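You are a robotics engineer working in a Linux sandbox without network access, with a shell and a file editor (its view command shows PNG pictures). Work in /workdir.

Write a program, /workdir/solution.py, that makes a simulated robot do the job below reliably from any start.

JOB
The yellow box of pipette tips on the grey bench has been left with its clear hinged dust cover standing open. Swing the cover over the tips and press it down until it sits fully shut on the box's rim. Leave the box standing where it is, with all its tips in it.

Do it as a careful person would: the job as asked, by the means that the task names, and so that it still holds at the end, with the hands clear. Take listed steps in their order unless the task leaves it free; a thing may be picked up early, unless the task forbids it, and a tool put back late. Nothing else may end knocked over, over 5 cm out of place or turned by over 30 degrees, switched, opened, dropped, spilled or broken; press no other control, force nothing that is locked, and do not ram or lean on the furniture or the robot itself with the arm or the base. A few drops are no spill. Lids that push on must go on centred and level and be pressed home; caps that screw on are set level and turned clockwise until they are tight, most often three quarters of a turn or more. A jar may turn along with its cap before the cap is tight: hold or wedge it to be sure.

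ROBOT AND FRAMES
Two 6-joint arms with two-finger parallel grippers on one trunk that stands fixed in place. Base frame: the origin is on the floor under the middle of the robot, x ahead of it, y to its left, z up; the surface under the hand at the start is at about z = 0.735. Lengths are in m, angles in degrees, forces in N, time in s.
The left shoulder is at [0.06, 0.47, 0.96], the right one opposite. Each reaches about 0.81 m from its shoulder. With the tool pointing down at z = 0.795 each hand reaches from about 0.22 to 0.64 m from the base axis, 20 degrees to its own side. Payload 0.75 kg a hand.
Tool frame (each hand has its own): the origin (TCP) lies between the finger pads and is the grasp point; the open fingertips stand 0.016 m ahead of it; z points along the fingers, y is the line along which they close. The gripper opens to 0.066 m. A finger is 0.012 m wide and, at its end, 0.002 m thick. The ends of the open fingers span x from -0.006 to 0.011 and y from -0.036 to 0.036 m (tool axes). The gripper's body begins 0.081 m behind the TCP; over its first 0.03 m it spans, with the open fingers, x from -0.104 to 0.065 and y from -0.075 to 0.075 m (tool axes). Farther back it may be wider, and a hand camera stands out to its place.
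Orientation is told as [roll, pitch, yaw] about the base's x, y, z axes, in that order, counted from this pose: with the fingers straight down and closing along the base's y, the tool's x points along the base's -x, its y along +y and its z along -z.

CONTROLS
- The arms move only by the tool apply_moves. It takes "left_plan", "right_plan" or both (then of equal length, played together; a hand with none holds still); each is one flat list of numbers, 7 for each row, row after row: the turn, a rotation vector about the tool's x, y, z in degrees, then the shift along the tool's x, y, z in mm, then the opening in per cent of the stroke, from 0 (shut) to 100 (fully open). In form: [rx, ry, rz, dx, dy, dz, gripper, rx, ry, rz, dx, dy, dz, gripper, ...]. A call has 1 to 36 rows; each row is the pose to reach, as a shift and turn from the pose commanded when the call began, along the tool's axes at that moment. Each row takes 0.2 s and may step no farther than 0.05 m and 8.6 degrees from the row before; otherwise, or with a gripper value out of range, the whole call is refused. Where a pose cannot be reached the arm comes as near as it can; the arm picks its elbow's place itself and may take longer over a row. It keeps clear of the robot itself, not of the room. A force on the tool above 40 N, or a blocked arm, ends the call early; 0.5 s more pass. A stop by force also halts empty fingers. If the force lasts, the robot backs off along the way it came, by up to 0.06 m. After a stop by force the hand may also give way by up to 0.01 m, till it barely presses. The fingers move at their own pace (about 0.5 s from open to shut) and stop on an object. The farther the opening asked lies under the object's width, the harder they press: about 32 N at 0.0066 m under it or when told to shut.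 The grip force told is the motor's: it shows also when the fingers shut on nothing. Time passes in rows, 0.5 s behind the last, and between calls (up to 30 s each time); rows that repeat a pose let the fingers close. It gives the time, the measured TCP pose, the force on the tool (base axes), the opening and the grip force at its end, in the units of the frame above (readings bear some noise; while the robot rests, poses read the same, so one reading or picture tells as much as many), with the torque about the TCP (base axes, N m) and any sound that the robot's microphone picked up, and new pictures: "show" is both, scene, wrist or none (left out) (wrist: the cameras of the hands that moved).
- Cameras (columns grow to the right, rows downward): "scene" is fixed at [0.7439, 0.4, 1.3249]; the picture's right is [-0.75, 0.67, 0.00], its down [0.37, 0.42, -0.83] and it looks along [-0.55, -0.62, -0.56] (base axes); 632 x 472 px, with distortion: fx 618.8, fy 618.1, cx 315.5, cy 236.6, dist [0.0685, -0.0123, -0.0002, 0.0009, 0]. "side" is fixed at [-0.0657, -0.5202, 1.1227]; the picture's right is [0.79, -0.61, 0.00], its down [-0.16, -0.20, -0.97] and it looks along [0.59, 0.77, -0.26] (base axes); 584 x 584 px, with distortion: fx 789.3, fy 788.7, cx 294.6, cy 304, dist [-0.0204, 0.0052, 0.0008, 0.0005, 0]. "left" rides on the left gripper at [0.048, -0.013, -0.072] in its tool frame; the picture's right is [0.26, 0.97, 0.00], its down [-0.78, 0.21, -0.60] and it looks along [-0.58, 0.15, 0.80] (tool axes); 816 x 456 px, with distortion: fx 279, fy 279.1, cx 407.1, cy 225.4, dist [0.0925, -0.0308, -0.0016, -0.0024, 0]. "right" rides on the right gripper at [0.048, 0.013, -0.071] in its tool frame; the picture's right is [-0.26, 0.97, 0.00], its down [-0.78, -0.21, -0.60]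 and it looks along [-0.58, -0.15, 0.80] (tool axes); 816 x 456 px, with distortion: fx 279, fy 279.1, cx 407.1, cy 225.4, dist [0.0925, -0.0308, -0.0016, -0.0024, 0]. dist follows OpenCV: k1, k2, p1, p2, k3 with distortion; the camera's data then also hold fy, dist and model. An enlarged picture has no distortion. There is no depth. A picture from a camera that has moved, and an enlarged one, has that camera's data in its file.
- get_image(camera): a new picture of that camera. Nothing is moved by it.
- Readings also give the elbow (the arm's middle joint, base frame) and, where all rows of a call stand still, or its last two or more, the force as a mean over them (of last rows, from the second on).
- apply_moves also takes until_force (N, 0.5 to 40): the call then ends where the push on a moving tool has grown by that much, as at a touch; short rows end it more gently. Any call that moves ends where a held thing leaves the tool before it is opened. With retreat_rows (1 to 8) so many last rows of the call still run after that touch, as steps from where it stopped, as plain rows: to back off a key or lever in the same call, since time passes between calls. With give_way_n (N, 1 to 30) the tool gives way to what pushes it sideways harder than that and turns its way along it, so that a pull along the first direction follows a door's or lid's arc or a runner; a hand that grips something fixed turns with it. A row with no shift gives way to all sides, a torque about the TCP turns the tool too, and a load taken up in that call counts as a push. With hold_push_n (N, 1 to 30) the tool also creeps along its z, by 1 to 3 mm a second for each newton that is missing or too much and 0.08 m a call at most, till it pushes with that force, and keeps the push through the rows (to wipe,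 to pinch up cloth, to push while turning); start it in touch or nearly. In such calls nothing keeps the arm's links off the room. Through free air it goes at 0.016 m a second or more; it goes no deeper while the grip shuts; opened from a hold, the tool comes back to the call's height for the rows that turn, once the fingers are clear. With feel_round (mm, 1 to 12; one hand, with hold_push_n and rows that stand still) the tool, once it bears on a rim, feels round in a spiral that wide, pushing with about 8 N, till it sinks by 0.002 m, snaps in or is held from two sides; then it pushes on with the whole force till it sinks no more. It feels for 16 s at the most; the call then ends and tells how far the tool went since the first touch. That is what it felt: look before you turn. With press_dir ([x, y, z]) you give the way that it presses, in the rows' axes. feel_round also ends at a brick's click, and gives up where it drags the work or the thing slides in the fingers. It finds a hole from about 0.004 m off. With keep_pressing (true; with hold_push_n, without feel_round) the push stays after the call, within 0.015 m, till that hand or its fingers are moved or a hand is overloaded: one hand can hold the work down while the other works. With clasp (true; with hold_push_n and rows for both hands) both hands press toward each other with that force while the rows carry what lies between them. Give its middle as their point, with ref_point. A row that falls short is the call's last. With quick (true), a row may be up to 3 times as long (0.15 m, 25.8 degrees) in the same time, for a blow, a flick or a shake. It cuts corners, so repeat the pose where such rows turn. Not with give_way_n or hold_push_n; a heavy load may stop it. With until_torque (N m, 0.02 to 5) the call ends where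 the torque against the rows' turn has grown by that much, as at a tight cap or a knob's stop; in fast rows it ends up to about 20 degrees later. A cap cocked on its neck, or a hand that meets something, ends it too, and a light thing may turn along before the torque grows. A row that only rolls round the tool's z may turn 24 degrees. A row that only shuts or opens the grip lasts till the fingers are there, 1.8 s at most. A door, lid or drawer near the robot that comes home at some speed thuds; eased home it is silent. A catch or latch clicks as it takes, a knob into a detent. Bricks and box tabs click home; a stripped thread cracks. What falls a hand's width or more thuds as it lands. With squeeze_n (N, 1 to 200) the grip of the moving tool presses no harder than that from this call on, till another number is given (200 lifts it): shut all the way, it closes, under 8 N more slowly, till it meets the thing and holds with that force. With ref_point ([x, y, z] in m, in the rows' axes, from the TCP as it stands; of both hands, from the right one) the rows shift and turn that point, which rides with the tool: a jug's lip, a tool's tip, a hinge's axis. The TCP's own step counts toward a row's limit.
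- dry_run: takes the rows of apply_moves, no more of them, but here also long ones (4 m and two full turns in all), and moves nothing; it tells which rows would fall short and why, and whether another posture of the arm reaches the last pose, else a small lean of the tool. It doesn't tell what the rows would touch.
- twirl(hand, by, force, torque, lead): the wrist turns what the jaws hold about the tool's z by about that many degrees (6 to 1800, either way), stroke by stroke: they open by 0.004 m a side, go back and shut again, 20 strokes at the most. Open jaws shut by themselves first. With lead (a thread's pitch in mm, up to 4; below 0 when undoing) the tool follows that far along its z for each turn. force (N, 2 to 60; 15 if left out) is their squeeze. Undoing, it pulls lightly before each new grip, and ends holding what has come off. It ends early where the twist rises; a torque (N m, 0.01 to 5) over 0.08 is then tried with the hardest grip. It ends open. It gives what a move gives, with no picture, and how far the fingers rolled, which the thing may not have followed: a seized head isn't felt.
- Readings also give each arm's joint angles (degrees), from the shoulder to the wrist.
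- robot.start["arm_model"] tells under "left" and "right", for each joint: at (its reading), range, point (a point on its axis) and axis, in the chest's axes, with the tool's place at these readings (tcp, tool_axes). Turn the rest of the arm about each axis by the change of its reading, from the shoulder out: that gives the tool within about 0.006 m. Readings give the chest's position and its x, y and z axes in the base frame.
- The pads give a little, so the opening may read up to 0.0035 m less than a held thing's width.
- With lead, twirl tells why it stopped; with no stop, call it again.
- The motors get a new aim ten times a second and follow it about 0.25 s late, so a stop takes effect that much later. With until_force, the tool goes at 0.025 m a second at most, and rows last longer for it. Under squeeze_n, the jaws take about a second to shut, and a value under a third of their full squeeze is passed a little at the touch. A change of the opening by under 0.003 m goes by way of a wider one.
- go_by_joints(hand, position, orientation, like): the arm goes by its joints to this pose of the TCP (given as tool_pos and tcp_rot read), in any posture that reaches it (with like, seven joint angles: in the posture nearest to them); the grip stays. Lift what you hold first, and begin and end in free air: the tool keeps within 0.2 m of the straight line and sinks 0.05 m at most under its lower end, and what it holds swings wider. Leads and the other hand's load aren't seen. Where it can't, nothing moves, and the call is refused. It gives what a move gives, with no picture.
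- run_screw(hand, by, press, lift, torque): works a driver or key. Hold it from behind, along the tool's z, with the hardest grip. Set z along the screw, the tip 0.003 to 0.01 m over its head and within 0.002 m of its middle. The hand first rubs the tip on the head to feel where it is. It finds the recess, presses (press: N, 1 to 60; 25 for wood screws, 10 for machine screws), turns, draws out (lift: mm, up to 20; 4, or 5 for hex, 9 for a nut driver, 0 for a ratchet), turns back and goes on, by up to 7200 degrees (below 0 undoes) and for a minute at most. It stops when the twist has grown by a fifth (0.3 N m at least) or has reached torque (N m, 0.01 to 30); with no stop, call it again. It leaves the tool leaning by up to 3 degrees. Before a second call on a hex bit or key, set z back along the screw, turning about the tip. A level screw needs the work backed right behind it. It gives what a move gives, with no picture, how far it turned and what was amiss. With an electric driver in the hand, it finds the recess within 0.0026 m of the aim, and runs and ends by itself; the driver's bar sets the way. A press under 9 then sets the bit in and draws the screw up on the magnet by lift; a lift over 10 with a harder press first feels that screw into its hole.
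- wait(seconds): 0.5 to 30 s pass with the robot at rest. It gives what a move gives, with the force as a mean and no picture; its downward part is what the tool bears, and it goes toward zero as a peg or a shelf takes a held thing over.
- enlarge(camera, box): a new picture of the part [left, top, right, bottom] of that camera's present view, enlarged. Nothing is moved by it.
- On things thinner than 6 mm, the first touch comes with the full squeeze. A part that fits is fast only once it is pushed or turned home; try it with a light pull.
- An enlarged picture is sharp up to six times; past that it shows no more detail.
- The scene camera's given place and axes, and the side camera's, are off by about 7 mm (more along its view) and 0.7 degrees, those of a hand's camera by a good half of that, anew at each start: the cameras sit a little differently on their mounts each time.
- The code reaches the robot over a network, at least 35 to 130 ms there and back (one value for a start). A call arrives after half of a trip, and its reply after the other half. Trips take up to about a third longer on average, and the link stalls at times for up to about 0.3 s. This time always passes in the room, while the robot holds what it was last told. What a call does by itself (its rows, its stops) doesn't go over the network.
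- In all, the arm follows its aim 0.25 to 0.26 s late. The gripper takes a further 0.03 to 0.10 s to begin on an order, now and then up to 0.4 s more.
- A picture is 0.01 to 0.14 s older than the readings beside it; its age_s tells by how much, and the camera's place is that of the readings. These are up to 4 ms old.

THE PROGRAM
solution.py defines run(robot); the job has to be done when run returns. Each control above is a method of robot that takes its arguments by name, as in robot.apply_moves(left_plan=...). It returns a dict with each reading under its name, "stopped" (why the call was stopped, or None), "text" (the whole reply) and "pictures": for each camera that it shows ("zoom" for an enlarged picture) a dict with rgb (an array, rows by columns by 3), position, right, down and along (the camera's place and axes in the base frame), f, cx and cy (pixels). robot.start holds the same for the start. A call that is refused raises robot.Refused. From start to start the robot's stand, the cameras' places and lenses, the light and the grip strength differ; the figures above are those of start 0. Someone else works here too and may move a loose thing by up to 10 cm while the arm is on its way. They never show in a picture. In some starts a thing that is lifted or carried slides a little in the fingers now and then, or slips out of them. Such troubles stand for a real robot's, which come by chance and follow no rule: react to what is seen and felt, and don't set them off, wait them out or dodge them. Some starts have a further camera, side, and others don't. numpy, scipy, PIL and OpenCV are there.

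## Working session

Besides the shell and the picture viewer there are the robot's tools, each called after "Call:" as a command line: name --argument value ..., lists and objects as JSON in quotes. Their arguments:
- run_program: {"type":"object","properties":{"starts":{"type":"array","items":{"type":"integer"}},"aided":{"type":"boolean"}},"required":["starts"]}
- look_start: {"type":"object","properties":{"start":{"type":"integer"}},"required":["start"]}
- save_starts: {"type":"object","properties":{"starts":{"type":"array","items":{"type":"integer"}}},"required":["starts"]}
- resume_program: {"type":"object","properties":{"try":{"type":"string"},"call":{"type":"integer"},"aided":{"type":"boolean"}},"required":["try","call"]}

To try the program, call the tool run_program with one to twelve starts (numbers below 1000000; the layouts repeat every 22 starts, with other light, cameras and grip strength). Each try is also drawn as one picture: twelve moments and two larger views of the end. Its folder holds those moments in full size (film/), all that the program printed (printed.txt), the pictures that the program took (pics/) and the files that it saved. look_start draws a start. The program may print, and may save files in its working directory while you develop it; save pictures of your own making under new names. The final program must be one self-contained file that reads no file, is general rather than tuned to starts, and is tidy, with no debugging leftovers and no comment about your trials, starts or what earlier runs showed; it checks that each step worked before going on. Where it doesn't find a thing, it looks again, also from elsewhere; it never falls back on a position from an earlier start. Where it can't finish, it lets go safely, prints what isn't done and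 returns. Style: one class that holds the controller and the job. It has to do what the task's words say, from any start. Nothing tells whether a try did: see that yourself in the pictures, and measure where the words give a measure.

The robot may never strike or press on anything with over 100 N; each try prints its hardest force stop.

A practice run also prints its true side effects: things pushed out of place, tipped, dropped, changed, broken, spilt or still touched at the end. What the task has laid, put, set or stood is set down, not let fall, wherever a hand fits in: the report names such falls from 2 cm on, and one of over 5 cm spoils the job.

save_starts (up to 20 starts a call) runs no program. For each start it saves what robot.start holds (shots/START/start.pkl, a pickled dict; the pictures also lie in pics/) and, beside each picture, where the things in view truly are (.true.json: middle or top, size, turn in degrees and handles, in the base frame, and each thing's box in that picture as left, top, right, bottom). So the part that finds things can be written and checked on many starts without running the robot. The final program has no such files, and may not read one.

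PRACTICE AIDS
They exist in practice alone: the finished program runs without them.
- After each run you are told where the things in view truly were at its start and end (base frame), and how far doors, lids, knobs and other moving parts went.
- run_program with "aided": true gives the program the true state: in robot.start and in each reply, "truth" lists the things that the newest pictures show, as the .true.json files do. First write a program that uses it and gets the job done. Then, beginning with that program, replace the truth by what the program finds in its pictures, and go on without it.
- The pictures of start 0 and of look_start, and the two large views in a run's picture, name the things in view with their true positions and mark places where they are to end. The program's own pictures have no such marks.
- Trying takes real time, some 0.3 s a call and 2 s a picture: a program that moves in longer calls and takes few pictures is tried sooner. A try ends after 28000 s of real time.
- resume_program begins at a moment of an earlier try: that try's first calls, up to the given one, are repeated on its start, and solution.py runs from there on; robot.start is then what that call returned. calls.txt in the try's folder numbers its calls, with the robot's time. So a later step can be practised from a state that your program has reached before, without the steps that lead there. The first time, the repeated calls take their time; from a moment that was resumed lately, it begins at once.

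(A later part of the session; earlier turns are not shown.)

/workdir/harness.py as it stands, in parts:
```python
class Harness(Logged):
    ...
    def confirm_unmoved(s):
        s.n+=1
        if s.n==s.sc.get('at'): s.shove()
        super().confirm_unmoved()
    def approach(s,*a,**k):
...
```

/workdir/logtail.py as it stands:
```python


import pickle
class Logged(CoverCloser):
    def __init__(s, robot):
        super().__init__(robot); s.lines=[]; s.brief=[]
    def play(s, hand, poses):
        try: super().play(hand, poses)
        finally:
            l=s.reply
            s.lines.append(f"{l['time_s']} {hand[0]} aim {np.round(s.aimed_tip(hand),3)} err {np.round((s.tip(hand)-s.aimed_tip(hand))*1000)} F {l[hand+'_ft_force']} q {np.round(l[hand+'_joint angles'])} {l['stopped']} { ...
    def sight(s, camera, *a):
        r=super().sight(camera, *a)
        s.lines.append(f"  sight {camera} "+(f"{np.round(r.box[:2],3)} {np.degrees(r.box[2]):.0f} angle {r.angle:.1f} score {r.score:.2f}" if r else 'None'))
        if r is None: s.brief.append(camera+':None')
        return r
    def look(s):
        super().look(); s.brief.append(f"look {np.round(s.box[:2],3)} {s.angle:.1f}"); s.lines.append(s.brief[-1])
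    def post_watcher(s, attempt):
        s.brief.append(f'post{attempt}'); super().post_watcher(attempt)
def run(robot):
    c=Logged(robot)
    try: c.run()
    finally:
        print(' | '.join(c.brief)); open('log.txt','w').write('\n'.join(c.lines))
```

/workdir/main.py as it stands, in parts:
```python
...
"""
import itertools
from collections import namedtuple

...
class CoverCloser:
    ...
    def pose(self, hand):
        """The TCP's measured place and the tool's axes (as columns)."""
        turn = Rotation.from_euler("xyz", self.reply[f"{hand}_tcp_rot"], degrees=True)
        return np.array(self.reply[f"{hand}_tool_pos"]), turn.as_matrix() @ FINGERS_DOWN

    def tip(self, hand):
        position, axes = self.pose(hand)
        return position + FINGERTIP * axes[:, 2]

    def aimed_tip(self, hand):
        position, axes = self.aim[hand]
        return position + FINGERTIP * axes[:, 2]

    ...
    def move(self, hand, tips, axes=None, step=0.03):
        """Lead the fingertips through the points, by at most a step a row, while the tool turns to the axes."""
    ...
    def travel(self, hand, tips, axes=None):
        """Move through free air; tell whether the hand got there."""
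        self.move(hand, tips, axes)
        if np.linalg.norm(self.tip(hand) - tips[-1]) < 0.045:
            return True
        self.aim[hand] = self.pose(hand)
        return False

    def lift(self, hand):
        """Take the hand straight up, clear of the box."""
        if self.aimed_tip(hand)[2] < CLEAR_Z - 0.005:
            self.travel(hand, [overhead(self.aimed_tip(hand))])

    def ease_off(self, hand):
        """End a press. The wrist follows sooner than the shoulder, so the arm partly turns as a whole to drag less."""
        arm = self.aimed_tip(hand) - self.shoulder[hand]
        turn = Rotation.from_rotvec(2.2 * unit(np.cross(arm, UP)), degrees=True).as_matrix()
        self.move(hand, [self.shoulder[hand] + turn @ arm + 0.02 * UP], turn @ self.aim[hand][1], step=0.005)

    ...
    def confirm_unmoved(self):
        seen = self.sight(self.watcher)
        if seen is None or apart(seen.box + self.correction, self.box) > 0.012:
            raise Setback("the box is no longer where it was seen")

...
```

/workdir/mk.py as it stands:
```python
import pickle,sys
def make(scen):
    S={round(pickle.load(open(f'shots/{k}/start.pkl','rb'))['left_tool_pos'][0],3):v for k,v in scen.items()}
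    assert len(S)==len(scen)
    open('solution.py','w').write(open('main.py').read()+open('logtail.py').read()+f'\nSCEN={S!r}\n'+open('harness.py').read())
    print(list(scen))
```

Call:
run_program --starts '[18,19,24,31]' --aided true

```text
start 18: the program ran to its end; ended at 84 s after 67 calls; force stops 0; side effects: tips tip was pushed out of place; tips tip was pushed out of place; tips tip was pushed out of place; tips was pushed out of place; tips tip was pushed out of place; tips tip was pushed out of place; picture: runs/014_start18/film.png
truly, at the start (base frame, m): yellow tip box lid middle [0.507, 0.002, 0.819], turned to 110.5 degrees (shut 0.0, open 125.0); medium pipette tip middle [0.399, 0.04, 0.767], turned -135.0 degrees; medium pipette tip middle [0.405, 0.034, 0.767], turned -135.0 degrees; medium pipette tip middle [0.412, 0.028, 0.767], turned -135.0 degrees; medium pipette tip middle [0.418, 0.021, 0.767], turned -135.0 degrees; medium pipette tip middle [0.424, 0.015, 0.767], turned -135.0 degrees; medium pipette tip middle [0.431, 0.008, 0.767], turned -135.0 degrees; medium pipette tip middle [0.437, 0.002, 0.767], turned -135.0 degrees; medium pipette tip middle [0.443, -0.004, 0.767], turned -135.0 degrees; pipette tip box middle [0.456, 0.053, 0.758], turned -135.0 degrees
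truly, at the end (base frame, m): yellow tip box lid middle [0.527, 0.134, 0.795], turned to -0.0 degrees (shut 0.0, open 125.0); medium pipette tip middle [0.482, 0.11, 0.767], turned -139.0 degrees; medium pipette tip middle [0.488, 0.103, 0.767], turned -139.0 degrees; medium pipette tip middle [0.476, 0.116, 0.767], turned -139.0 degrees; medium pipette tip middle [0.493, 0.097, 0.767], turned -138.0 degrees; medium pipette tip middle [0.47, 0.123, 0.767], turned -140.0 degrees; medium pipette tip middle [0.5, 0.09, 0.767], turned -136.0 degrees; medium pipette tip middle [0.506, 0.083, 0.767], turned -140.0 degrees; medium pipette tip middle [0.512, 0.076, 0.767], turned -140.0 degrees; pipette tip box middle [0.527, 0.134, 0.758], turned -138.0 degrees; plate lid middle [0.682, 0.103, 0.752], turned -139.0 degrees; cracked plate middle [0.682, 0.103, 0.745], turned -139.0 degrees; plate lid middle [0.799, 0.233, 0.752], turned -130.0 degrees; six-well plate middle [0.799, 0.233, 0.745], turned -130.0 degrees; lab sponge middle [0.919, 0.071, 0.751]
truly, parts that move: yellow tip box lid turns from 0 (shut) to 125 (open) degrees: 110.5 at the start, -0 to 111.1 on the way, -0 at the end
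{'at': 1, 'drag': (0.105, 0, 0), 'lean': 62, 'skew': 10, 'noside': 1}
Setback: the box is no longer where it was seen.
The cover is pressed shut.
post0 | scene:None | look [0.46  0.062] 108.0 | TRUE shoved [0.528 0.131] 134 lid 111.1 | right1 lean 46 | post0 | scene:None | look [0.534 0.139] 108.0 | right1 lean 70 | look [0.532 0.142] 33.0 | right1 lean 64 | look [0.533 0.142] -0.4 | TRUE end [0.527 0.134] 132 lid -0.0

start 19: the program ran to its end; ended at 192 s after 138 calls; force stops 0; side effects: none; picture: runs/014_start19/film.png
truly, at the start (base frame, m): yellow tip box lid middle [0.507, 0.002, 0.819], turned to 110.5 degrees (shut 0.0, open 125.0); medium pipette tip middle [0.431, 0.008, 0.767], turned -135.0 degrees; medium pipette tip middle [0.424, 0.015, 0.767], turned -135.0 degrees; medium pipette tip middle [0.437, 0.002, 0.767], turned -135.0 degrees; medium pipette tip middle [0.418, 0.021, 0.767], turned -135.0 degrees; medium pipette tip middle [0.443, -0.004, 0.767], turned -135.0 degrees; medium pipette tip middle [0.412, 0.028, 0.767], turned -135.0 degrees; medium pipette tip middle [0.405, 0.034, 0.767], turned -135.0 degrees; medium pipette tip middle [0.399, 0.04, 0.767], turned -135.0 degrees; pipette tip box middle [0.456, 0.053, 0.758], turned -135.0 degrees; plate lid middle [0.682, 0.103, 0.752], turned -139.0 degrees; cracked plate middle [0.682, 0.103, 0.745], turned -139.0 degrees
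truly, at the end (base frame, m): yellow tip box lid middle [0.507, 0.002, 0.819], turned to 110.5 degrees (shut 0.0, open 125.0); medium pipette tip middle [0.437, 0.002, 0.767], turned -135.0 degrees; medium pipette tip middle [0.431, 0.008, 0.767], turned -135.0 degrees; medium pipette tip middle [0.443, -0.004, 0.767], turned -135.0 degrees; medium pipette tip middle [0.424, 0.015, 0.767], turned -135.0 degrees; medium pipette tip middle [0.418, 0.021, 0.767], turned -135.0 degrees; medium pipette tip middle [0.412, 0.028, 0.767], turned -135.0 degrees; medium pipette tip middle [0.405, 0.034, 0.767], turned -135.0 degrees; medium pipette tip middle [0.399, 0.04, 0.767], turned -135.0 degrees; pipette tip box middle [0.456, 0.053, 0.758], turned -135.0 degrees; plate lid middle [0.682, 0.103, 0.752], turned -139.0 degrees; cracked plate middle [0.682, 0.103, 0.745], turned -139.0 degrees; plate lid middle [0.799, 0.233, 0.752], turned -130.0 degrees; six-well plate middle [0.799, 0.233, 0.745], turned -130.0 degrees
truly, parts that move: yellow tip box lid turns from 0 (shut) to 125 (open) degrees: 110.5 at the start, 110.5 to 110.5 on the way, 110.5 at the end
{'at': 1, 'drag': (0.075, -0.075, 0), 'lean': 58, 'skew': 5}
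Not done: the cover is not known to be shut; it was last seen open by 108 degrees.
post0 | look [0.462 0.053] 105.0 | TRUE shoved [0.456 0.053] 135 lid 110.5 | right1 lean 52 | look [0.465 0.05 ] 108.0 | right1 lean 52 | look [0.464 0.05 ] 105.0 | right1 lean 52 | look [0.463 0.053] 106.5 | right1 lean 52 | look [0.465 0.05 ] 105.0 | right1 lean 52 | look [0.465 0.05 ] 106.5 | right1 lean 52 | look [0.465 0.05 ] 108.0 | right1 lean 52 | look [0.462 0.053] 114.0 | right1 lean 52 | look [0.464 0.052] 106.5 | right1 lean 52 | look [0.463 0.053] 108.0 | right1 lean 52 | TRUE end [0.456 0.053] 135 lid 110.5

start 24: the program ran to its end; ended at 92 s after 72 calls; force stops 0; side effects: tips tip was pushed out of place; tips tip was pushed out of place; tips tip was pushed out of place; tips tip was pushed out of place; tips tip was pushed out of place; tips tip was pushed out of place; picture: runs/014_start24/film.png
truly, at the start (base frame, m): yellow tip box lid middle [0.507, 0.002, 0.819], turned to 110.5 degrees (shut 0.0, open 125.0); medium pipette tip middle [0.443, -0.004, 0.767], turned -135.0 degrees; medium pipette tip middle [0.437, 0.002, 0.767], turned -135.0 degrees; medium pipette tip middle [0.431, 0.009, 0.767], turned -135.0 degrees; medium pipette tip middle [0.424, 0.015, 0.767], turned -135.0 degrees; medium pipette tip middle [0.418, 0.021, 0.767], turned -135.0 degrees; medium pipette tip middle [0.412, 0.028, 0.767], turned -135.0 degrees; medium pipette tip middle [0.405, 0.034, 0.767], turned -135.0 degrees; medium pipette tip middle [0.399, 0.04, 0.767], turned -135.0 degrees; pipette tip box middle [0.456, 0.053, 0.758], turned -135.0 degrees
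truly, at the end (base frame, m): yellow tip box lid middle [0.456, 0.168, 0.795], turned to -0.0 degrees (shut 0.0, open 125.0); medium pipette tip middle [0.4, 0.155, 0.767], turned -163.0 degrees; medium pipette tip middle [0.405, 0.147, 0.767], turned -133.0 degrees; medium pipette tip middle [0.412, 0.141, 0.767], turned -135.0 degrees; medium pipette tip middle [0.418, 0.136, 0.767], turned -145.0 degrees; medium pipette tip middle [0.425, 0.129, 0.767], turned -137.0 degrees; medium pipette tip middle [0.432, 0.123, 0.767], turned -136.0 degrees; medium pipette tip middle [0.438, 0.117, 0.767], turned -135.0 degrees; medium pipette tip middle [0.445, 0.11, 0.767], turned -133.0 degrees; pipette tip box middle [0.456, 0.168, 0.758], turned -134.0 degrees; plate lid middle [0.682, 0.103, 0.752], turned -139.0 degrees; cracked plate middle [0.682, 0.103, 0.745], turned -139.0 degrees; plate lid middle [0.799, 0.234, 0.752], turned -130.0 degrees; six-well plate middle [0.799, 0.234, 0.745], turned -130.0 degrees
truly, parts that move: yellow tip box lid turns from 0 (shut) to 125 (open) degrees: 110.5 at the start, -0 to 120 on the way, -0 at the end
{'at': 2, 'drag': (0.075, 0.07, 0), 'lean': 58, 'skew': 20, 'noside': 1}
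Setback: the box is no longer where it was seen.
The cover is pressed shut.
post0 | look [0.459 0.065] 111.0 | right1 lean 52 | TRUE shoved [0.46  0.161] 138 lid 117.1 | post0 | look [0.454 0.167] 112.5 | right1 lean 70 | look [0.444 0.18 ] 18.0 | right1 lean 64 | look [0.449 0.178] -0.4 | TRUE end [0.456 0.168] 136 lid -0.0

start 31: the program ran to its end; ended at 95 s after 75 calls; force stops 0; side effects: tips tip was pushed out of place; tips tip was pushed out of place; tips tip was pushed out of place; tips tip was pushed out of place; tips tip was pushed out of place; tips was pushed out of place; picture: runs/014_start31/film.png
truly, at the start (base frame, m): yellow tip box lid middle [0.507, -0.069, 0.819], turned to 110.5 degrees (shut 0.0, open 125.0); medium pipette tip middle [0.443, -0.075, 0.767], turned -135.0 degrees; medium pipette tip middle [0.437, -0.069, 0.767], turned -135.0 degrees; medium pipette tip middle [0.431, -0.062, 0.767], turned -135.0 degrees; medium pipette tip middle [0.424, -0.056, 0.767], turned -135.0 degrees; medium pipette tip middle [0.418, -0.049, 0.767], turned -135.0 degrees; medium pipette tip middle [0.412, -0.043, 0.767], turned -135.0 degrees; medium pipette tip middle [0.405, -0.037, 0.767], turned -135.0 degrees; medium pipette tip middle [0.399, -0.03, 0.767], turned -135.0 degrees; pipette tip box middle [0.456, -0.018, 0.758], turned -135.0 degrees
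truly, at the end (base frame, m): yellow tip box lid middle [0.463, -0.105, 0.795], turned to -0.0 degrees (shut 0.0, open 125.0); medium pipette tip middle [0.425, -0.136, 0.767], turned -136.0 degrees; medium pipette tip middle [0.419, -0.13, 0.767], turned -136.0 degrees; medium pipette tip middle [0.432, -0.143, 0.767], turned -136.0 degrees; medium pipette tip middle [0.413, -0.123, 0.767], turned -136.0 degrees; medium pipette tip middle [0.438, -0.149, 0.767], turned -136.0 degrees; medium pipette tip middle [0.406, -0.117, 0.767], turned -136.0 degrees; medium pipette tip middle [0.444, -0.155, 0.767], turned -136.0 degrees; medium pipette tip middle [0.451, -0.162, 0.767], turned -136.0 degrees; pipette tip box middle [0.464, -0.105, 0.758], turned -136.0 degrees; plate lid middle [0.682, 0.032, 0.752], turned -139.0 degrees; cracked plate middle [0.682, 0.032, 0.745], turned -139.0 degrees; plate lid middle [0.799, 0.163, 0.752], turned -130.0 degrees; six-well plate middle [0.799, 0.163, 0.745], turned -130.0 degrees
truly, parts that move: yellow tip box lid turns from 0 (shut) to 125 (open) degrees: 110.5 at the start, -0 to 110.8 on the way, -0 at the end
{'at': 1, 'drag': (-0.06, -0.07, 0)}
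Setback: the box is no longer where it was seen.
The cover is pressed shut.
post0 | look [ 0.46  -0.014] 106.5 | TRUE shoved [ 0.464 -0.105] 135 lid 110.8 | right1 lean 46 | post0 | scene:None | look [ 0.465 -0.106] 108.0 | right1 lean 46 | look [ 0.464 -0.105] 40.5 | right1 lean 40 | look [ 0.465 -0.106] -0.4 | TRUE end [ 0.464 -0.105] 134 lid -0.0
```

```bash
cd /workdir; grep -v sight runs/014_start19/log.txt | cut -c1-150 | head -24; echo; grep -v sight runs/014_start24/log.txt | cut -c1-150 | tail -24
```

```text
6.2 l aim [0.411 0.17  0.888] err [ 1. -2.  8.] F [0.9, -0.8, 6.8] q [ 32.  11.   0. 112.  35.  35. -79.] None []
look [0.462 0.053] 105.0
13.2 r aim [ 0.563 -0.022  0.931] err [-1.  0.  3.] F [-22.1, -12.2, -2.0] q [ 31.  44.   0.  59.  50.  48. -71.] None []
17.0 r aim [0.445 0.064 0.931] err [ 17. -12. -18.] F [11.6, 8.8, -9.6] q [52. 34.  0. 86. 49.  3. 29.] None []
18.0 r aim [0.445 0.064 0.801] err [ 18. -12. 113.] F [2.4, 2.5, -1.3] q [52. 34.  0. 86. 50.  2. 27.] None []
21.0 r aim [0.445 0.064 0.757] err [ 25. -12. 130.] F [0.8, 5.2, 5.0] q [ 51.  37.   0.  87. 154.   5. -76.] None []
27.1 r aim [0.551 0.064 0.757] err [ 19.   5. 138.] F [-20.9, -15.2, 4.5] q [44. 52.  0. 56. 34. 15. 41.] None []
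29.7 r aim [0.556 0.07  0.805] err [ 13.   5. 101.] F [1.7, 1.0, -7.2] q [45. 52.  0. 53. 28. 18. 48.] None []
31.3 r aim [0.556 0.07  0.931] err [ -1.  19. 100.] F [-1.4, -2.4, -9.3] q [47. 48.  0. 37. 11. 37. 66.] None []
34.3 r aim [ 0.563 -0.022  0.931] err [-2.  4. 34.] F [-20.9, -11.0, -1.9] q [ 31.  42.   0.  59.  51.  48. -71.] None []
35.1 r aim [ 0.563 -0.022  0.931] err [-2.  4. 34.] F [6.9, 4.5, 4.7] q [ 31.  42.   0.  59.  51.  48. -72.] None []
38.5 r aim [ 0.563 -0.022  0.815] err [ 5.  8. 38.] F [-2.3, -2.2, 4.6] q [ 31.  52.   0.  62.  64.  40. -89.] None []
45.8 r aim [0.475 0.058 0.832] err [ 5.  6. 40.] F [5.0, 3.1, 4.8] q [ 44.  45.   0.  71.  65.  29. -85.] None []
47.4 r aim [0.506 0.03  0.931] err [-3.  0.  3.] F [-3.1, -0.5, -9.1] q [ 39.  40.   0.  67.  51.  40. -70.] None []
look [0.465 0.05 ] 108.0
50.1 r aim [ 0.567 -0.026  0.931] err [-2.  1. 33.] F [-23.6, -13.1, -2.1] q [ 30.  42.   0.  59.  51.  49. -73.] None []
53.0 r aim [ 0.567 -0.026  0.81 ] err [ 5.  5. 39.] F [2.9, 0.7, 5.1] q [ 30.  52.   0.  62.  64.  41. -90.] None []
60.8 r aim [0.468 0.063 0.822] err [ 5.  7. 39.] F [4.3, 2.3, 4.9] q [ 45.  46.   0.  71.  67.  28. -86.] None []
62.4 r aim [0.493 0.041 0.931] err [-3.  1.  3.] F [-3.1, -1.1, -9.1] q [ 41.  40.   0.  68.  50.  38. -68.] None []
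look [0.464 0.05 ] 105.0
65.2 r aim [ 0.565 -0.024  0.931] err [-2.  2. 33.] F [-23.8, -12.6, -1.8] q [ 31.  42.   0.  59.  51.  48. -72.] None []
67.8 r aim [ 0.565 -0.024  0.815] err [ 4.  6. 39.] F [-0.9, -1.3, 4.3] q [ 31.  52.   0.  62.  63.  41. -89.] None []
76.3 r aim [0.461 0.069 0.811] err [ 6.  6. 39.] F [4.1, 2.2, 4.9] q [ 46.  47.   0.  72.  70.  27. -89.] None []
78.0 r aim [0.478 0.053 0.931] err [-3.  0.  3.] F [-2.9, -2.2, -8.6] q [ 43.  39.   0.  69.  49.  36. -66.] None []

38.0 r aim [ 0.562 -0.013  0.806] err [2. 3. 8.] F [4.6, 2.9, 3.4] q [ 32.  56.   0.  60.  62.  40. -87.] None []
41.2 r aim [ 0.562 -0.013  0.931] err [ -3.  -2. -27.] F [-1.8, 0.4, -7.7] q [ 32.  47.   0.  59.  50.  47. -71.] None []
43.5 l aim [0.384 0.17  0.931] err [ -3.   2. -12.] F [1.0, 0.1, -8.6] q [ 34.   5.   0. 115.  31.  38. -72.] None []
45.6 l aim [0.401 0.295 0.887] err [ 2. -2.  6.] F [1.5, 0.1, 6.1] q [ 14.   1.   0. 127.  43.  38. -98.] None []
look [0.454 0.167] 112.5
49.6 r aim [0.562 0.094 0.931] err [-2. -2.  1.] F [-11.0, -10.8, 7.3] q [ 44.  52.   0.  57.  79.  17. -85.] None []
52.6 r aim [0.562 0.094 0.804] err [ 2. -0.  2.] F [-10.1, -11.7, 10.0] q [  44.   66.    0.   53.  118.   18. -125.] None []
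60.1 r aim [0.466 0.173 0.832] err [ 2. -1.  4.] F [-5.0, -18.3, 8.0] q [  56.   62.    0.   56.  154.    8. -156.] None []
61.7 r aim [0.499 0.146 0.931] err [ -2.  -0. -28.] F [3.5, 3.4, -8.4] q [ 52.  53.   0.  57.  78.   8. -81.] None []
look [0.444 0.18 ] 18.0
66.2 r aim [0.447 0.177 0.931] err [  2.  -3. -24.] F [-1.2, -6.4, -6.8] q [59. 53.  0. 54. -7. 11. 97.] None []
72.3 r aim [0.435 0.188 0.818] err [ 2. -0.  3.] F [0.8, -8.7, 12.5] q [ 61.  62.   0.  53. -67.   3. 159.] None []
73.9 r aim [0.435 0.188 0.814] err [ 3. -0.  4.] F [-1.5, -5.8, 12.5] q [ 61.  63.   0.  53. -81.   3. 172.] None []
75.5 r aim [0.435 0.188 0.81 ] err [2. 1. 3.] F [-2.5, -6.1, 13.1] q [ 61.  64.   0.  52. -84.   3. 175.] None []
77.1 r aim [0.435 0.188 0.806] err [2. 1. 2.] F [-2.4, -5.9, 13.6] q [ 61.  64.   0.  52. -85.   3. 176.] None []
78.7 r aim [0.435 0.188 0.802] err [3. 1. 3.] F [-2.2, -4.7, 12.8] q [ 61.  65.   0.  51. -85.   3. 176.] None []
80.3 r aim [0.435 0.188 0.798] err [3. 2. 5.] F [-1.1, -3.9, 10.2] q [ 61.  65.   0.  51. -85.   3. 176.] None []
81.9 r aim [0.435 0.188 0.794] err [3. 3. 6.] F [-2.2, -5.6, 15.2] q [ 61.  66.   0.  50. -84.   3. 176.] None ['heard: thud']
83.5 r aim [0.435 0.188 0.79 ] err [ 4.  4. 10.] F [-2.5, -5.7, 16.0] q [ 61.  66.   0.  49. -85.   3. 176.] None []
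85.1 r aim [0.435 0.188 0.786] err [ 5.  5. 14.] F [-1.4, -5.0, 16.1] q [ 61.  67.   0.  49. -85.   3. 176.] None []
88.0 r aim [0.438 0.193 0.835] err [  0.  -1. -26.] F [1.0, 5.9, -15.1] q [ 61.  65.   0.  50. -67.   3. 159.] None []
89.3 r aim [0.438 0.193 0.931] err [  2.   1. -30.] F [-0.3, -1.5, -8.1] q [ 61.  56.   0.  49. -13.  12. 104.] None []
look [0.449 0.178] -0.4
91.8 l aim [0.401 0.295 0.931] err [-4.  1. -9.] F [0.5, -1.5, -9.1] q [ 14.  -3.   0. 124.  37.  44. -89.] None []
```

```bash
cd /workdir; python3 - <<'E'
s=open('main.py').read()
def rep(a,b,n=1):
    global s
    assert s.count(a)==n,a
    s=s.replace(a,b)
rep('''        self.move(hand, tips, axes)
        if np.linalg.norm(self.tip(hand) - tips[-1]) < 0.045:
            return True
        self.aim[hand] = self.pose(hand)
        return False
''','''        self.move(hand, tips, axes)
        miss = self.tip(hand) - tips[-1]
        if np.linalg.norm(miss[:2]) > 0.012 or not -0.035 < miss[2] < 0.018:
            _, axes = self.aim[hand]
            self.reset_aim(hand)
            self.move(hand, tips[-1:], axes)
        return np.linalg.norm(self.tip(hand) - tips[-1]) < 0.045

    def reset_aim(self, hand):
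        """Command the pose that the hand is in; a row that falls short leaves the commanded pose unknown."""
        self.aim[hand] = self.pose(hand)
        with contextlib.suppress(self.robot.Refused):
            self.reply = self.robot.go_by_joints(
                hand=hand, position=self.reply[f"{hand}_tool_pos"], orientation=self.reply[f"{hand}_tcp_rot"],
                like=self.reply[f"{hand}_joint angles"])
''')
rep("import itertools\n","import contextlib\nimport itertools\n")
open('main.py','w').write(s)
s=open('logtail.py').read()
rep("    def look(s):",'''    def reset_aim(s,h):
        t=s.reply['time_s']; super().reset_aim(h); s.brief.append(f"RESET {h} {s.reply['time_s']-t:.1f}s {np.round((s.tip(h)-s.aimed_tip(h))*1000)}"); s.lines.append(s.brief[-1]+s.reply['text'][:60])
    def look(s):''')
open('logtail.py','w').write(s)
s=open('harness.py').read()
rep("        super().confirm_unmoved()","""        if s.n==s.sc.get('desync_at'):
            h=s.worker; a=s.aim[h]; s.move(h,[s.aimed_tip(h)+np.array(s.sc['desync'])]); s.aim[h]=a
        super().confirm_unmoved()""")
open('harness.py','w').write(s)
from mk import make
make({19:dict(at=1,drag=(0.075,-0.075,0),lean=58,skew=5),26:dict(desync_at=1,desync=(0.0,-0.02,0.025)),27:dict(desync_at=3,desync=(-0.025,0.025,0.0))})
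E
```

```text
[19, 26, 27]
```

Call:
run_program --starts '[19,26,27]' --aided true

```text
start 19: the program ran to its end; ended at 77 s after 58 calls; force stops 1, the hardest at 40 N; side effects: none; picture: runs/015_start19/film.png
truly, at the start (base frame, m): yellow tip box lid middle [0.507, 0.002, 0.819], turned to 110.5 degrees (shut 0.0, open 125.0); medium pipette tip middle [0.431, 0.008, 0.767], turned -135.0 degrees; medium pipette tip middle [0.424, 0.015, 0.767], turned -135.0 degrees; medium pipette tip middle [0.437, 0.002, 0.767], turned -135.0 degrees; medium pipette tip middle [0.418, 0.021, 0.767], turned -135.0 degrees; medium pipette tip middle [0.443, -0.004, 0.767], turned -135.0 degrees; medium pipette tip middle [0.412, 0.028, 0.767], turned -135.0 degrees; medium pipette tip middle [0.405, 0.034, 0.767], turned -135.0 degrees; medium pipette tip middle [0.399, 0.04, 0.767], turned -135.0 degrees; pipette tip box middle [0.456, 0.053, 0.758], turned -135.0 degrees; plate lid middle [0.682, 0.103, 0.752], turned -139.0 degrees; cracked plate middle [0.682, 0.103, 0.745], turned -139.0 degrees
truly, at the end (base frame, m): yellow tip box lid middle [0.471, 0.065, 0.795], turned to -0.0 degrees (shut 0.0, open 125.0); medium pipette tip middle [0.436, 0.03, 0.767], turned -132.0 degrees; medium pipette tip middle [0.442, 0.024, 0.767], turned -132.0 degrees; medium pipette tip middle [0.448, 0.02, 0.767], turned -131.0 degrees; medium pipette tip middle [0.429, 0.036, 0.767], turned -132.0 degrees; medium pipette tip middle [0.422, 0.042, 0.767], turned -132.0 degrees; medium pipette tip middle [0.455, 0.013, 0.767], turned -132.0 degrees; medium pipette tip middle [0.416, 0.048, 0.767], turned -133.0 degrees; medium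 pipette tip middle [0.462, 0.006, 0.767], turned -132.0 degrees; pipette tip box middle [0.472, 0.064, 0.758], turned -132.0 degrees; plate lid middle [0.682, 0.103, 0.752], turned -139.0 degrees; cracked plate middle [0.682, 0.103, 0.745], turned -139.0 degrees; plate lid middle [0.799, 0.233, 0.752], turned -130.0 degrees; six-well plate middle [0.799, 0.233, 0.745], turned -130.0 degrees
truly, parts that move: yellow tip box lid turns from 0 (shut) to 125 (open) degrees: 110.5 at the start, -0 to 125 on the way, -0 at the end
{'at': 1, 'drag': (0.075, -0.075, 0), 'lean': 58, 'skew': 5}
Setback: the right hand was stopped: stopped in row 12 (right hand): the force on the tool passed its limit at 40 N (the readings are from after the stop); the commanded pose is now the measured one.
The cover is pressed shut.
post0 | look [0.463 0.051] 124.5 | RESET right 1.1s [ 0. -1. -3.] | right1 lean 64 | look [0.477 0.066] 124.5 | right1 lean 58 | look [0.476 0.068] 45.0 | right1 lean 46 | look [0.478 0.068] -1.0 | TRUE end [0.472 0.064] 138 lid -0.0

start 26: the program ran to its end; ended at 56 s after 47 calls; force stops 0; side effects: none; picture: runs/015_start26/film.png
truly, at the start (base frame, m): yellow tip box lid middle [0.472, 0.037, 0.819], turned to 110.5 degrees (shut 0.0, open 125.0); medium pipette tip middle [0.363, 0.076, 0.767], turned -135.0 degrees; medium pipette tip middle [0.37, 0.069, 0.767], turned -135.0 degrees; medium pipette tip middle [0.402, 0.037, 0.767], turned -135.0 degrees; medium pipette tip middle [0.408, 0.031, 0.767], turned -135.0 degrees; medium pipette tip middle [0.395, 0.044, 0.767], turned -135.0 degrees; medium pipette tip middle [0.389, 0.05, 0.767], turned -135.0 degrees; medium pipette tip middle [0.383, 0.057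, 0.767], turned -135.0 degrees; medium pipette tip middle [0.376, 0.063, 0.767], turned -135.0 degrees; pipette tip box middle [0.421, 0.088, 0.758], turned -135.0 degrees; plate lid middle [0.647, 0.138, 0.752], turned -139.0 degrees; cracked plate middle [0.647, 0.138, 0.745], turned -139.0 degrees
truly, at the end (base frame, m): yellow tip box lid middle [0.42, 0.09, 0.795], turned to -0.0 degrees (shut 0.0, open 125.0); medium pipette tip middle [0.382, 0.058, 0.767], turned -135.0 degrees; medium pipette tip middle [0.388, 0.052, 0.767], turned -135.0 degrees; medium pipette tip middle [0.376, 0.064, 0.767], turned -135.0 degrees; medium pipette tip middle [0.395, 0.045, 0.767], turned -135.0 degrees; medium pipette tip middle [0.369, 0.071, 0.767], turned -135.0 degrees; medium pipette tip middle [0.401, 0.039, 0.767], turned -135.0 degrees; medium pipette tip middle [0.363, 0.077, 0.767], turned -135.0 degrees; medium pipette tip middle [0.408, 0.033, 0.767], turned -135.0 degrees; pipette tip box middle [0.42, 0.09, 0.758], turned -135.0 degrees; plate lid middle [0.647, 0.138, 0.752], turned -139.0 degrees; cracked plate middle [0.647, 0.138, 0.745], turned -139.0 degrees; plate lid middle [0.764, 0.269, 0.752], turned -130.0 degrees; six-well plate middle [0.764, 0.269, 0.745], turned -130.0 degrees
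truly, parts that move: yellow tip box lid turns from 0 (shut) to 125 (open) degrees: 110.5 at the start, -0 to 110.5 on the way, -0 at the end
{'desync_at': 1, 'desync': (0.0, -0.02, 0.025)}
The cover is pressed shut.
post0 | look [0.424 0.087] 108.0 | right1 lean 46 | RESET right 0.8s [-0. -1. -4.] | RESET right 0.9s [ 0. -1. -3.] | look [0.422 0.088] 25.5 | right1 lean 40 | RESET right 0.9s [ 0. -1. -3.] | look [0.424 0.09 ] -0.4 | TRUE end [0.42 0.09] 135 lid -0.0

start 27: the program ran to its end; ended at 56 s after 46 calls; force stops 0; side effects: none; picture: runs/015_start27/film.png
truly, at the start (base frame, m): yellow tip box lid middle [0.507, 0.002, 0.819], turned to 110.5 degrees (shut 0.0, open 125.0); medium pipette tip middle [0.443, -0.004, 0.767], turned -135.0 degrees; medium pipette tip middle [0.437, 0.002, 0.767], turned -135.0 degrees; medium pipette tip middle [0.431, 0.008, 0.767], turned -135.0 degrees; medium pipette tip middle [0.424, 0.015, 0.767], turned -135.0 degrees; medium pipette tip middle [0.418, 0.021, 0.767], turned -135.0 degrees; medium pipette tip middle [0.412, 0.028, 0.767], turned -135.0 degrees; medium pipette tip middle [0.405, 0.034, 0.767], turned -135.0 degrees; medium pipette tip middle [0.399, 0.04, 0.767], turned -135.0 degrees; pipette tip box middle [0.456, 0.053, 0.758], turned -135.0 degrees; plate lid middle [0.682, 0.103, 0.752], turned -139.0 degrees; cracked plate middle [0.682, 0.103, 0.745], turned -139.0 degrees
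truly, at the end (base frame, m): yellow tip box lid middle [0.455, 0.054, 0.795], turned to -0.0 degrees (shut 0.0, open 125.0); medium pipette tip middle [0.417, 0.022, 0.767], turned -135.0 degrees; medium pipette tip middle [0.424, 0.015, 0.767], turned -135.0 degrees; medium pipette tip middle [0.411, 0.028, 0.767], turned -135.0 degrees; medium pipette tip middle [0.43, 0.009, 0.767], turned -135.0 degrees; medium pipette tip middle [0.404, 0.034, 0.767], turned -135.0 degrees; medium pipette tip middle [0.436, 0.002, 0.767], turned -135.0 degrees; medium pipette tip middle [0.398, 0.041, 0.767], turned -135.0 degrees; medium pipette tip middle [0.443, -0.004, 0.767], turned -135.0 degrees; pipette tip box middle [0.455, 0.053, 0.758], turned -135.0 degrees; plate lid middle [0.682, 0.103, 0.752], turned -139.0 degrees; cracked plate middle [0.682, 0.103, 0.745], turned -139.0 degrees; plate lid middle [0.799, 0.233, 0.752], turned -130.0 degrees; six-well plate middle [0.799, 0.233, 0.745], turned -130.0 degrees
truly, parts that move: yellow tip box lid turns from 0 (shut) to 125 (open) degrees: 110.5 at the start, -0 to 110.5 on the way, -0 at the end
{'desync_at': 3, 'desync': (-0.025, 0.025, 0.0)}
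The cover is pressed shut.
post0 | look [0.458 0.056] 108.0 | right1 lean 52 | look [0.457 0.056] 36.0 | right1 lean 40 | RESET right 0.8s [ 0. -1. -5.] | look [0.457 0.056] 0.3 | TRUE end [0.455 0.053] 135 lid -0.0
```

```bash
cd /workdir && cat runs/015_start26/log.txt | cut -c1-220 | head -120
```

```text
  sight scene [0.429 0.082] 135 angle 115.5 score 3.60
  sight side [0.414 0.083] 495 angle 111.0 score 3.32
7.3 l aim [0.383 0.205 0.888] err [ 1. -3.  6.] F [2.3, -1.7, 7.2] q [ 29.   4.   0. 122.  40.  33. -86.] None []
  sight left [0.428 0.093] 135 angle 108.0 score 3.70
  sight scene [0.43  0.083] 135 angle 114.0 score 3.70
  sight side [0.414 0.083] 135 angle 111.0 score 3.56
look [0.424 0.087] 108.0
13.9 r aim [0.523 0.006 0.931] err [-3. -0.  2.] F [-19.9, -14.8, -1.1] q [ 38.  40.   0.  63.  39.  44. -58.] None []
14.8 r aim [ 0.523 -0.014  0.956] err [  1.   2. -22.] F [21.9, 17.5, -2.7] q [ 36.  39.   0.  64.  39.  47. -58.] None []
  sight left [0.428 0.093] 135 angle 108.0 score 3.71
17.9 r aim [0.523 0.006 0.81 ] err [  1. -17.  34.] F [3.8, 2.2, 5.6] q [ 36.  45.   0.  72.  52.  36. -76.] None []
RESET right 0.8s [-0. -1. -4.]time_s: 18.7
left_tool_pos: [0.3808, 0.2116, 0.9049]
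left_tc
19.7 r aim [0.523 0.006 0.81 ] err [ -5.  -5. -11.] F [-16.4, -13.4, 6.0] q [ 38.  51.   0.  69.  52.  34. -76.] None []
  sight left [0.431 0.089] 135 angle 106.5 score 3.74
27.1 r aim [0.437 0.092 0.832] err [-0. -4. -6.] F [-1.3, -2.0, 5.7] q [ 50.  49.   0.  68.  42.  27. -57.] None []
28.7 r aim [0.466 0.062 0.931] err [ -5.  -4. -42.] F [-1.6, -1.1, -9.4] q [ 46.  43.   0.  65.  34.  39. -48.] None []
RESET right 0.9s [ 0. -1. -3.]time_s: 29.6
left_tool_pos: [0.3805, 0.212, 0.9037]
left_tcp
30.6 r aim [0.466 0.062 0.931] err [ -6.  -4. -43.] F [1.9, 1.8, -8.2] q [ 46.  43.   0.  65.  33.  39. -48.] None []
  sight left [0.425 0.094] 135 angle 25.5 score 3.39
look [0.422 0.088] 25.5
35.2 r aim [0.429 0.08  0.931] err [ -2.  -5. -34.] F [-5.3, -6.9, -8.6] q [54. 41.  0. 64. 12. 39. 72.] None []
  sight left [0.426 0.093] 136 angle 25.5 score 3.45
40.9 r aim [0.413 0.097 0.818] err [ -2.  -6. -10.] F [-10.7, -16.7, 5.0] q [56. 48.  0. 70. 15. 25. 69.] None []
42.5 r aim [0.413 0.097 0.814] err [-2. -5. -8.] F [-7.7, -12.2, 6.6] q [56. 48.  0. 70. 15. 24. 69.] None []
44.1 r aim [0.413 0.097 0.81 ] err [-2. -4. -7.] F [-11.1, -16.4, 6.3] q [56. 49.  0. 70. 15. 24. 69.] None []
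45.7 r aim [0.413 0.097 0.806] err [-1. -3. -3.] F [-5.7, -8.8, 8.0] q [56. 49.  0. 70. 16. 23. 68.] None []
47.3 r aim [0.413 0.097 0.802] err [-0. -2.  0.] F [-7.5, -12.5, 9.8] q [56. 49.  0. 70. 16. 23. 68.] None []
49.8 r aim [0.416 0.101 0.848] err [ -5.  -8. -42.] F [0.9, 2.6, -9.9] q [56. 49.  0. 69. 14. 25. 71.] None []
51.0 r aim [0.416 0.101 0.931] err [ -3.  -4. -42.] F [-0.6, -1.8, -9.4] q [56. 43.  0. 63. 10. 37. 75.] None []
RESET right 0.9s [ 0. -1. -3.]time_s: 51.9
left_tool_pos: [0.3807, 0.2124, 0.9028]
left_tc
52.9 r aim [0.416 0.101 0.931] err [ -4.  -5. -43.] F [0.0, 2.9, -8.5] q [56. 43.  0. 63. 10. 37. 75.] None []
  sight left [0.428 0.095] 135 angle -0.4 score 3.47
look [0.424 0.09 ] -0.4
55.6 l aim [0.383 0.205 0.931] err [ -4.   2. -11.] F [-0.6, -1.5, -9.4] q [ 29.   1.   0. 120.  33.  40. -78.] None []
```

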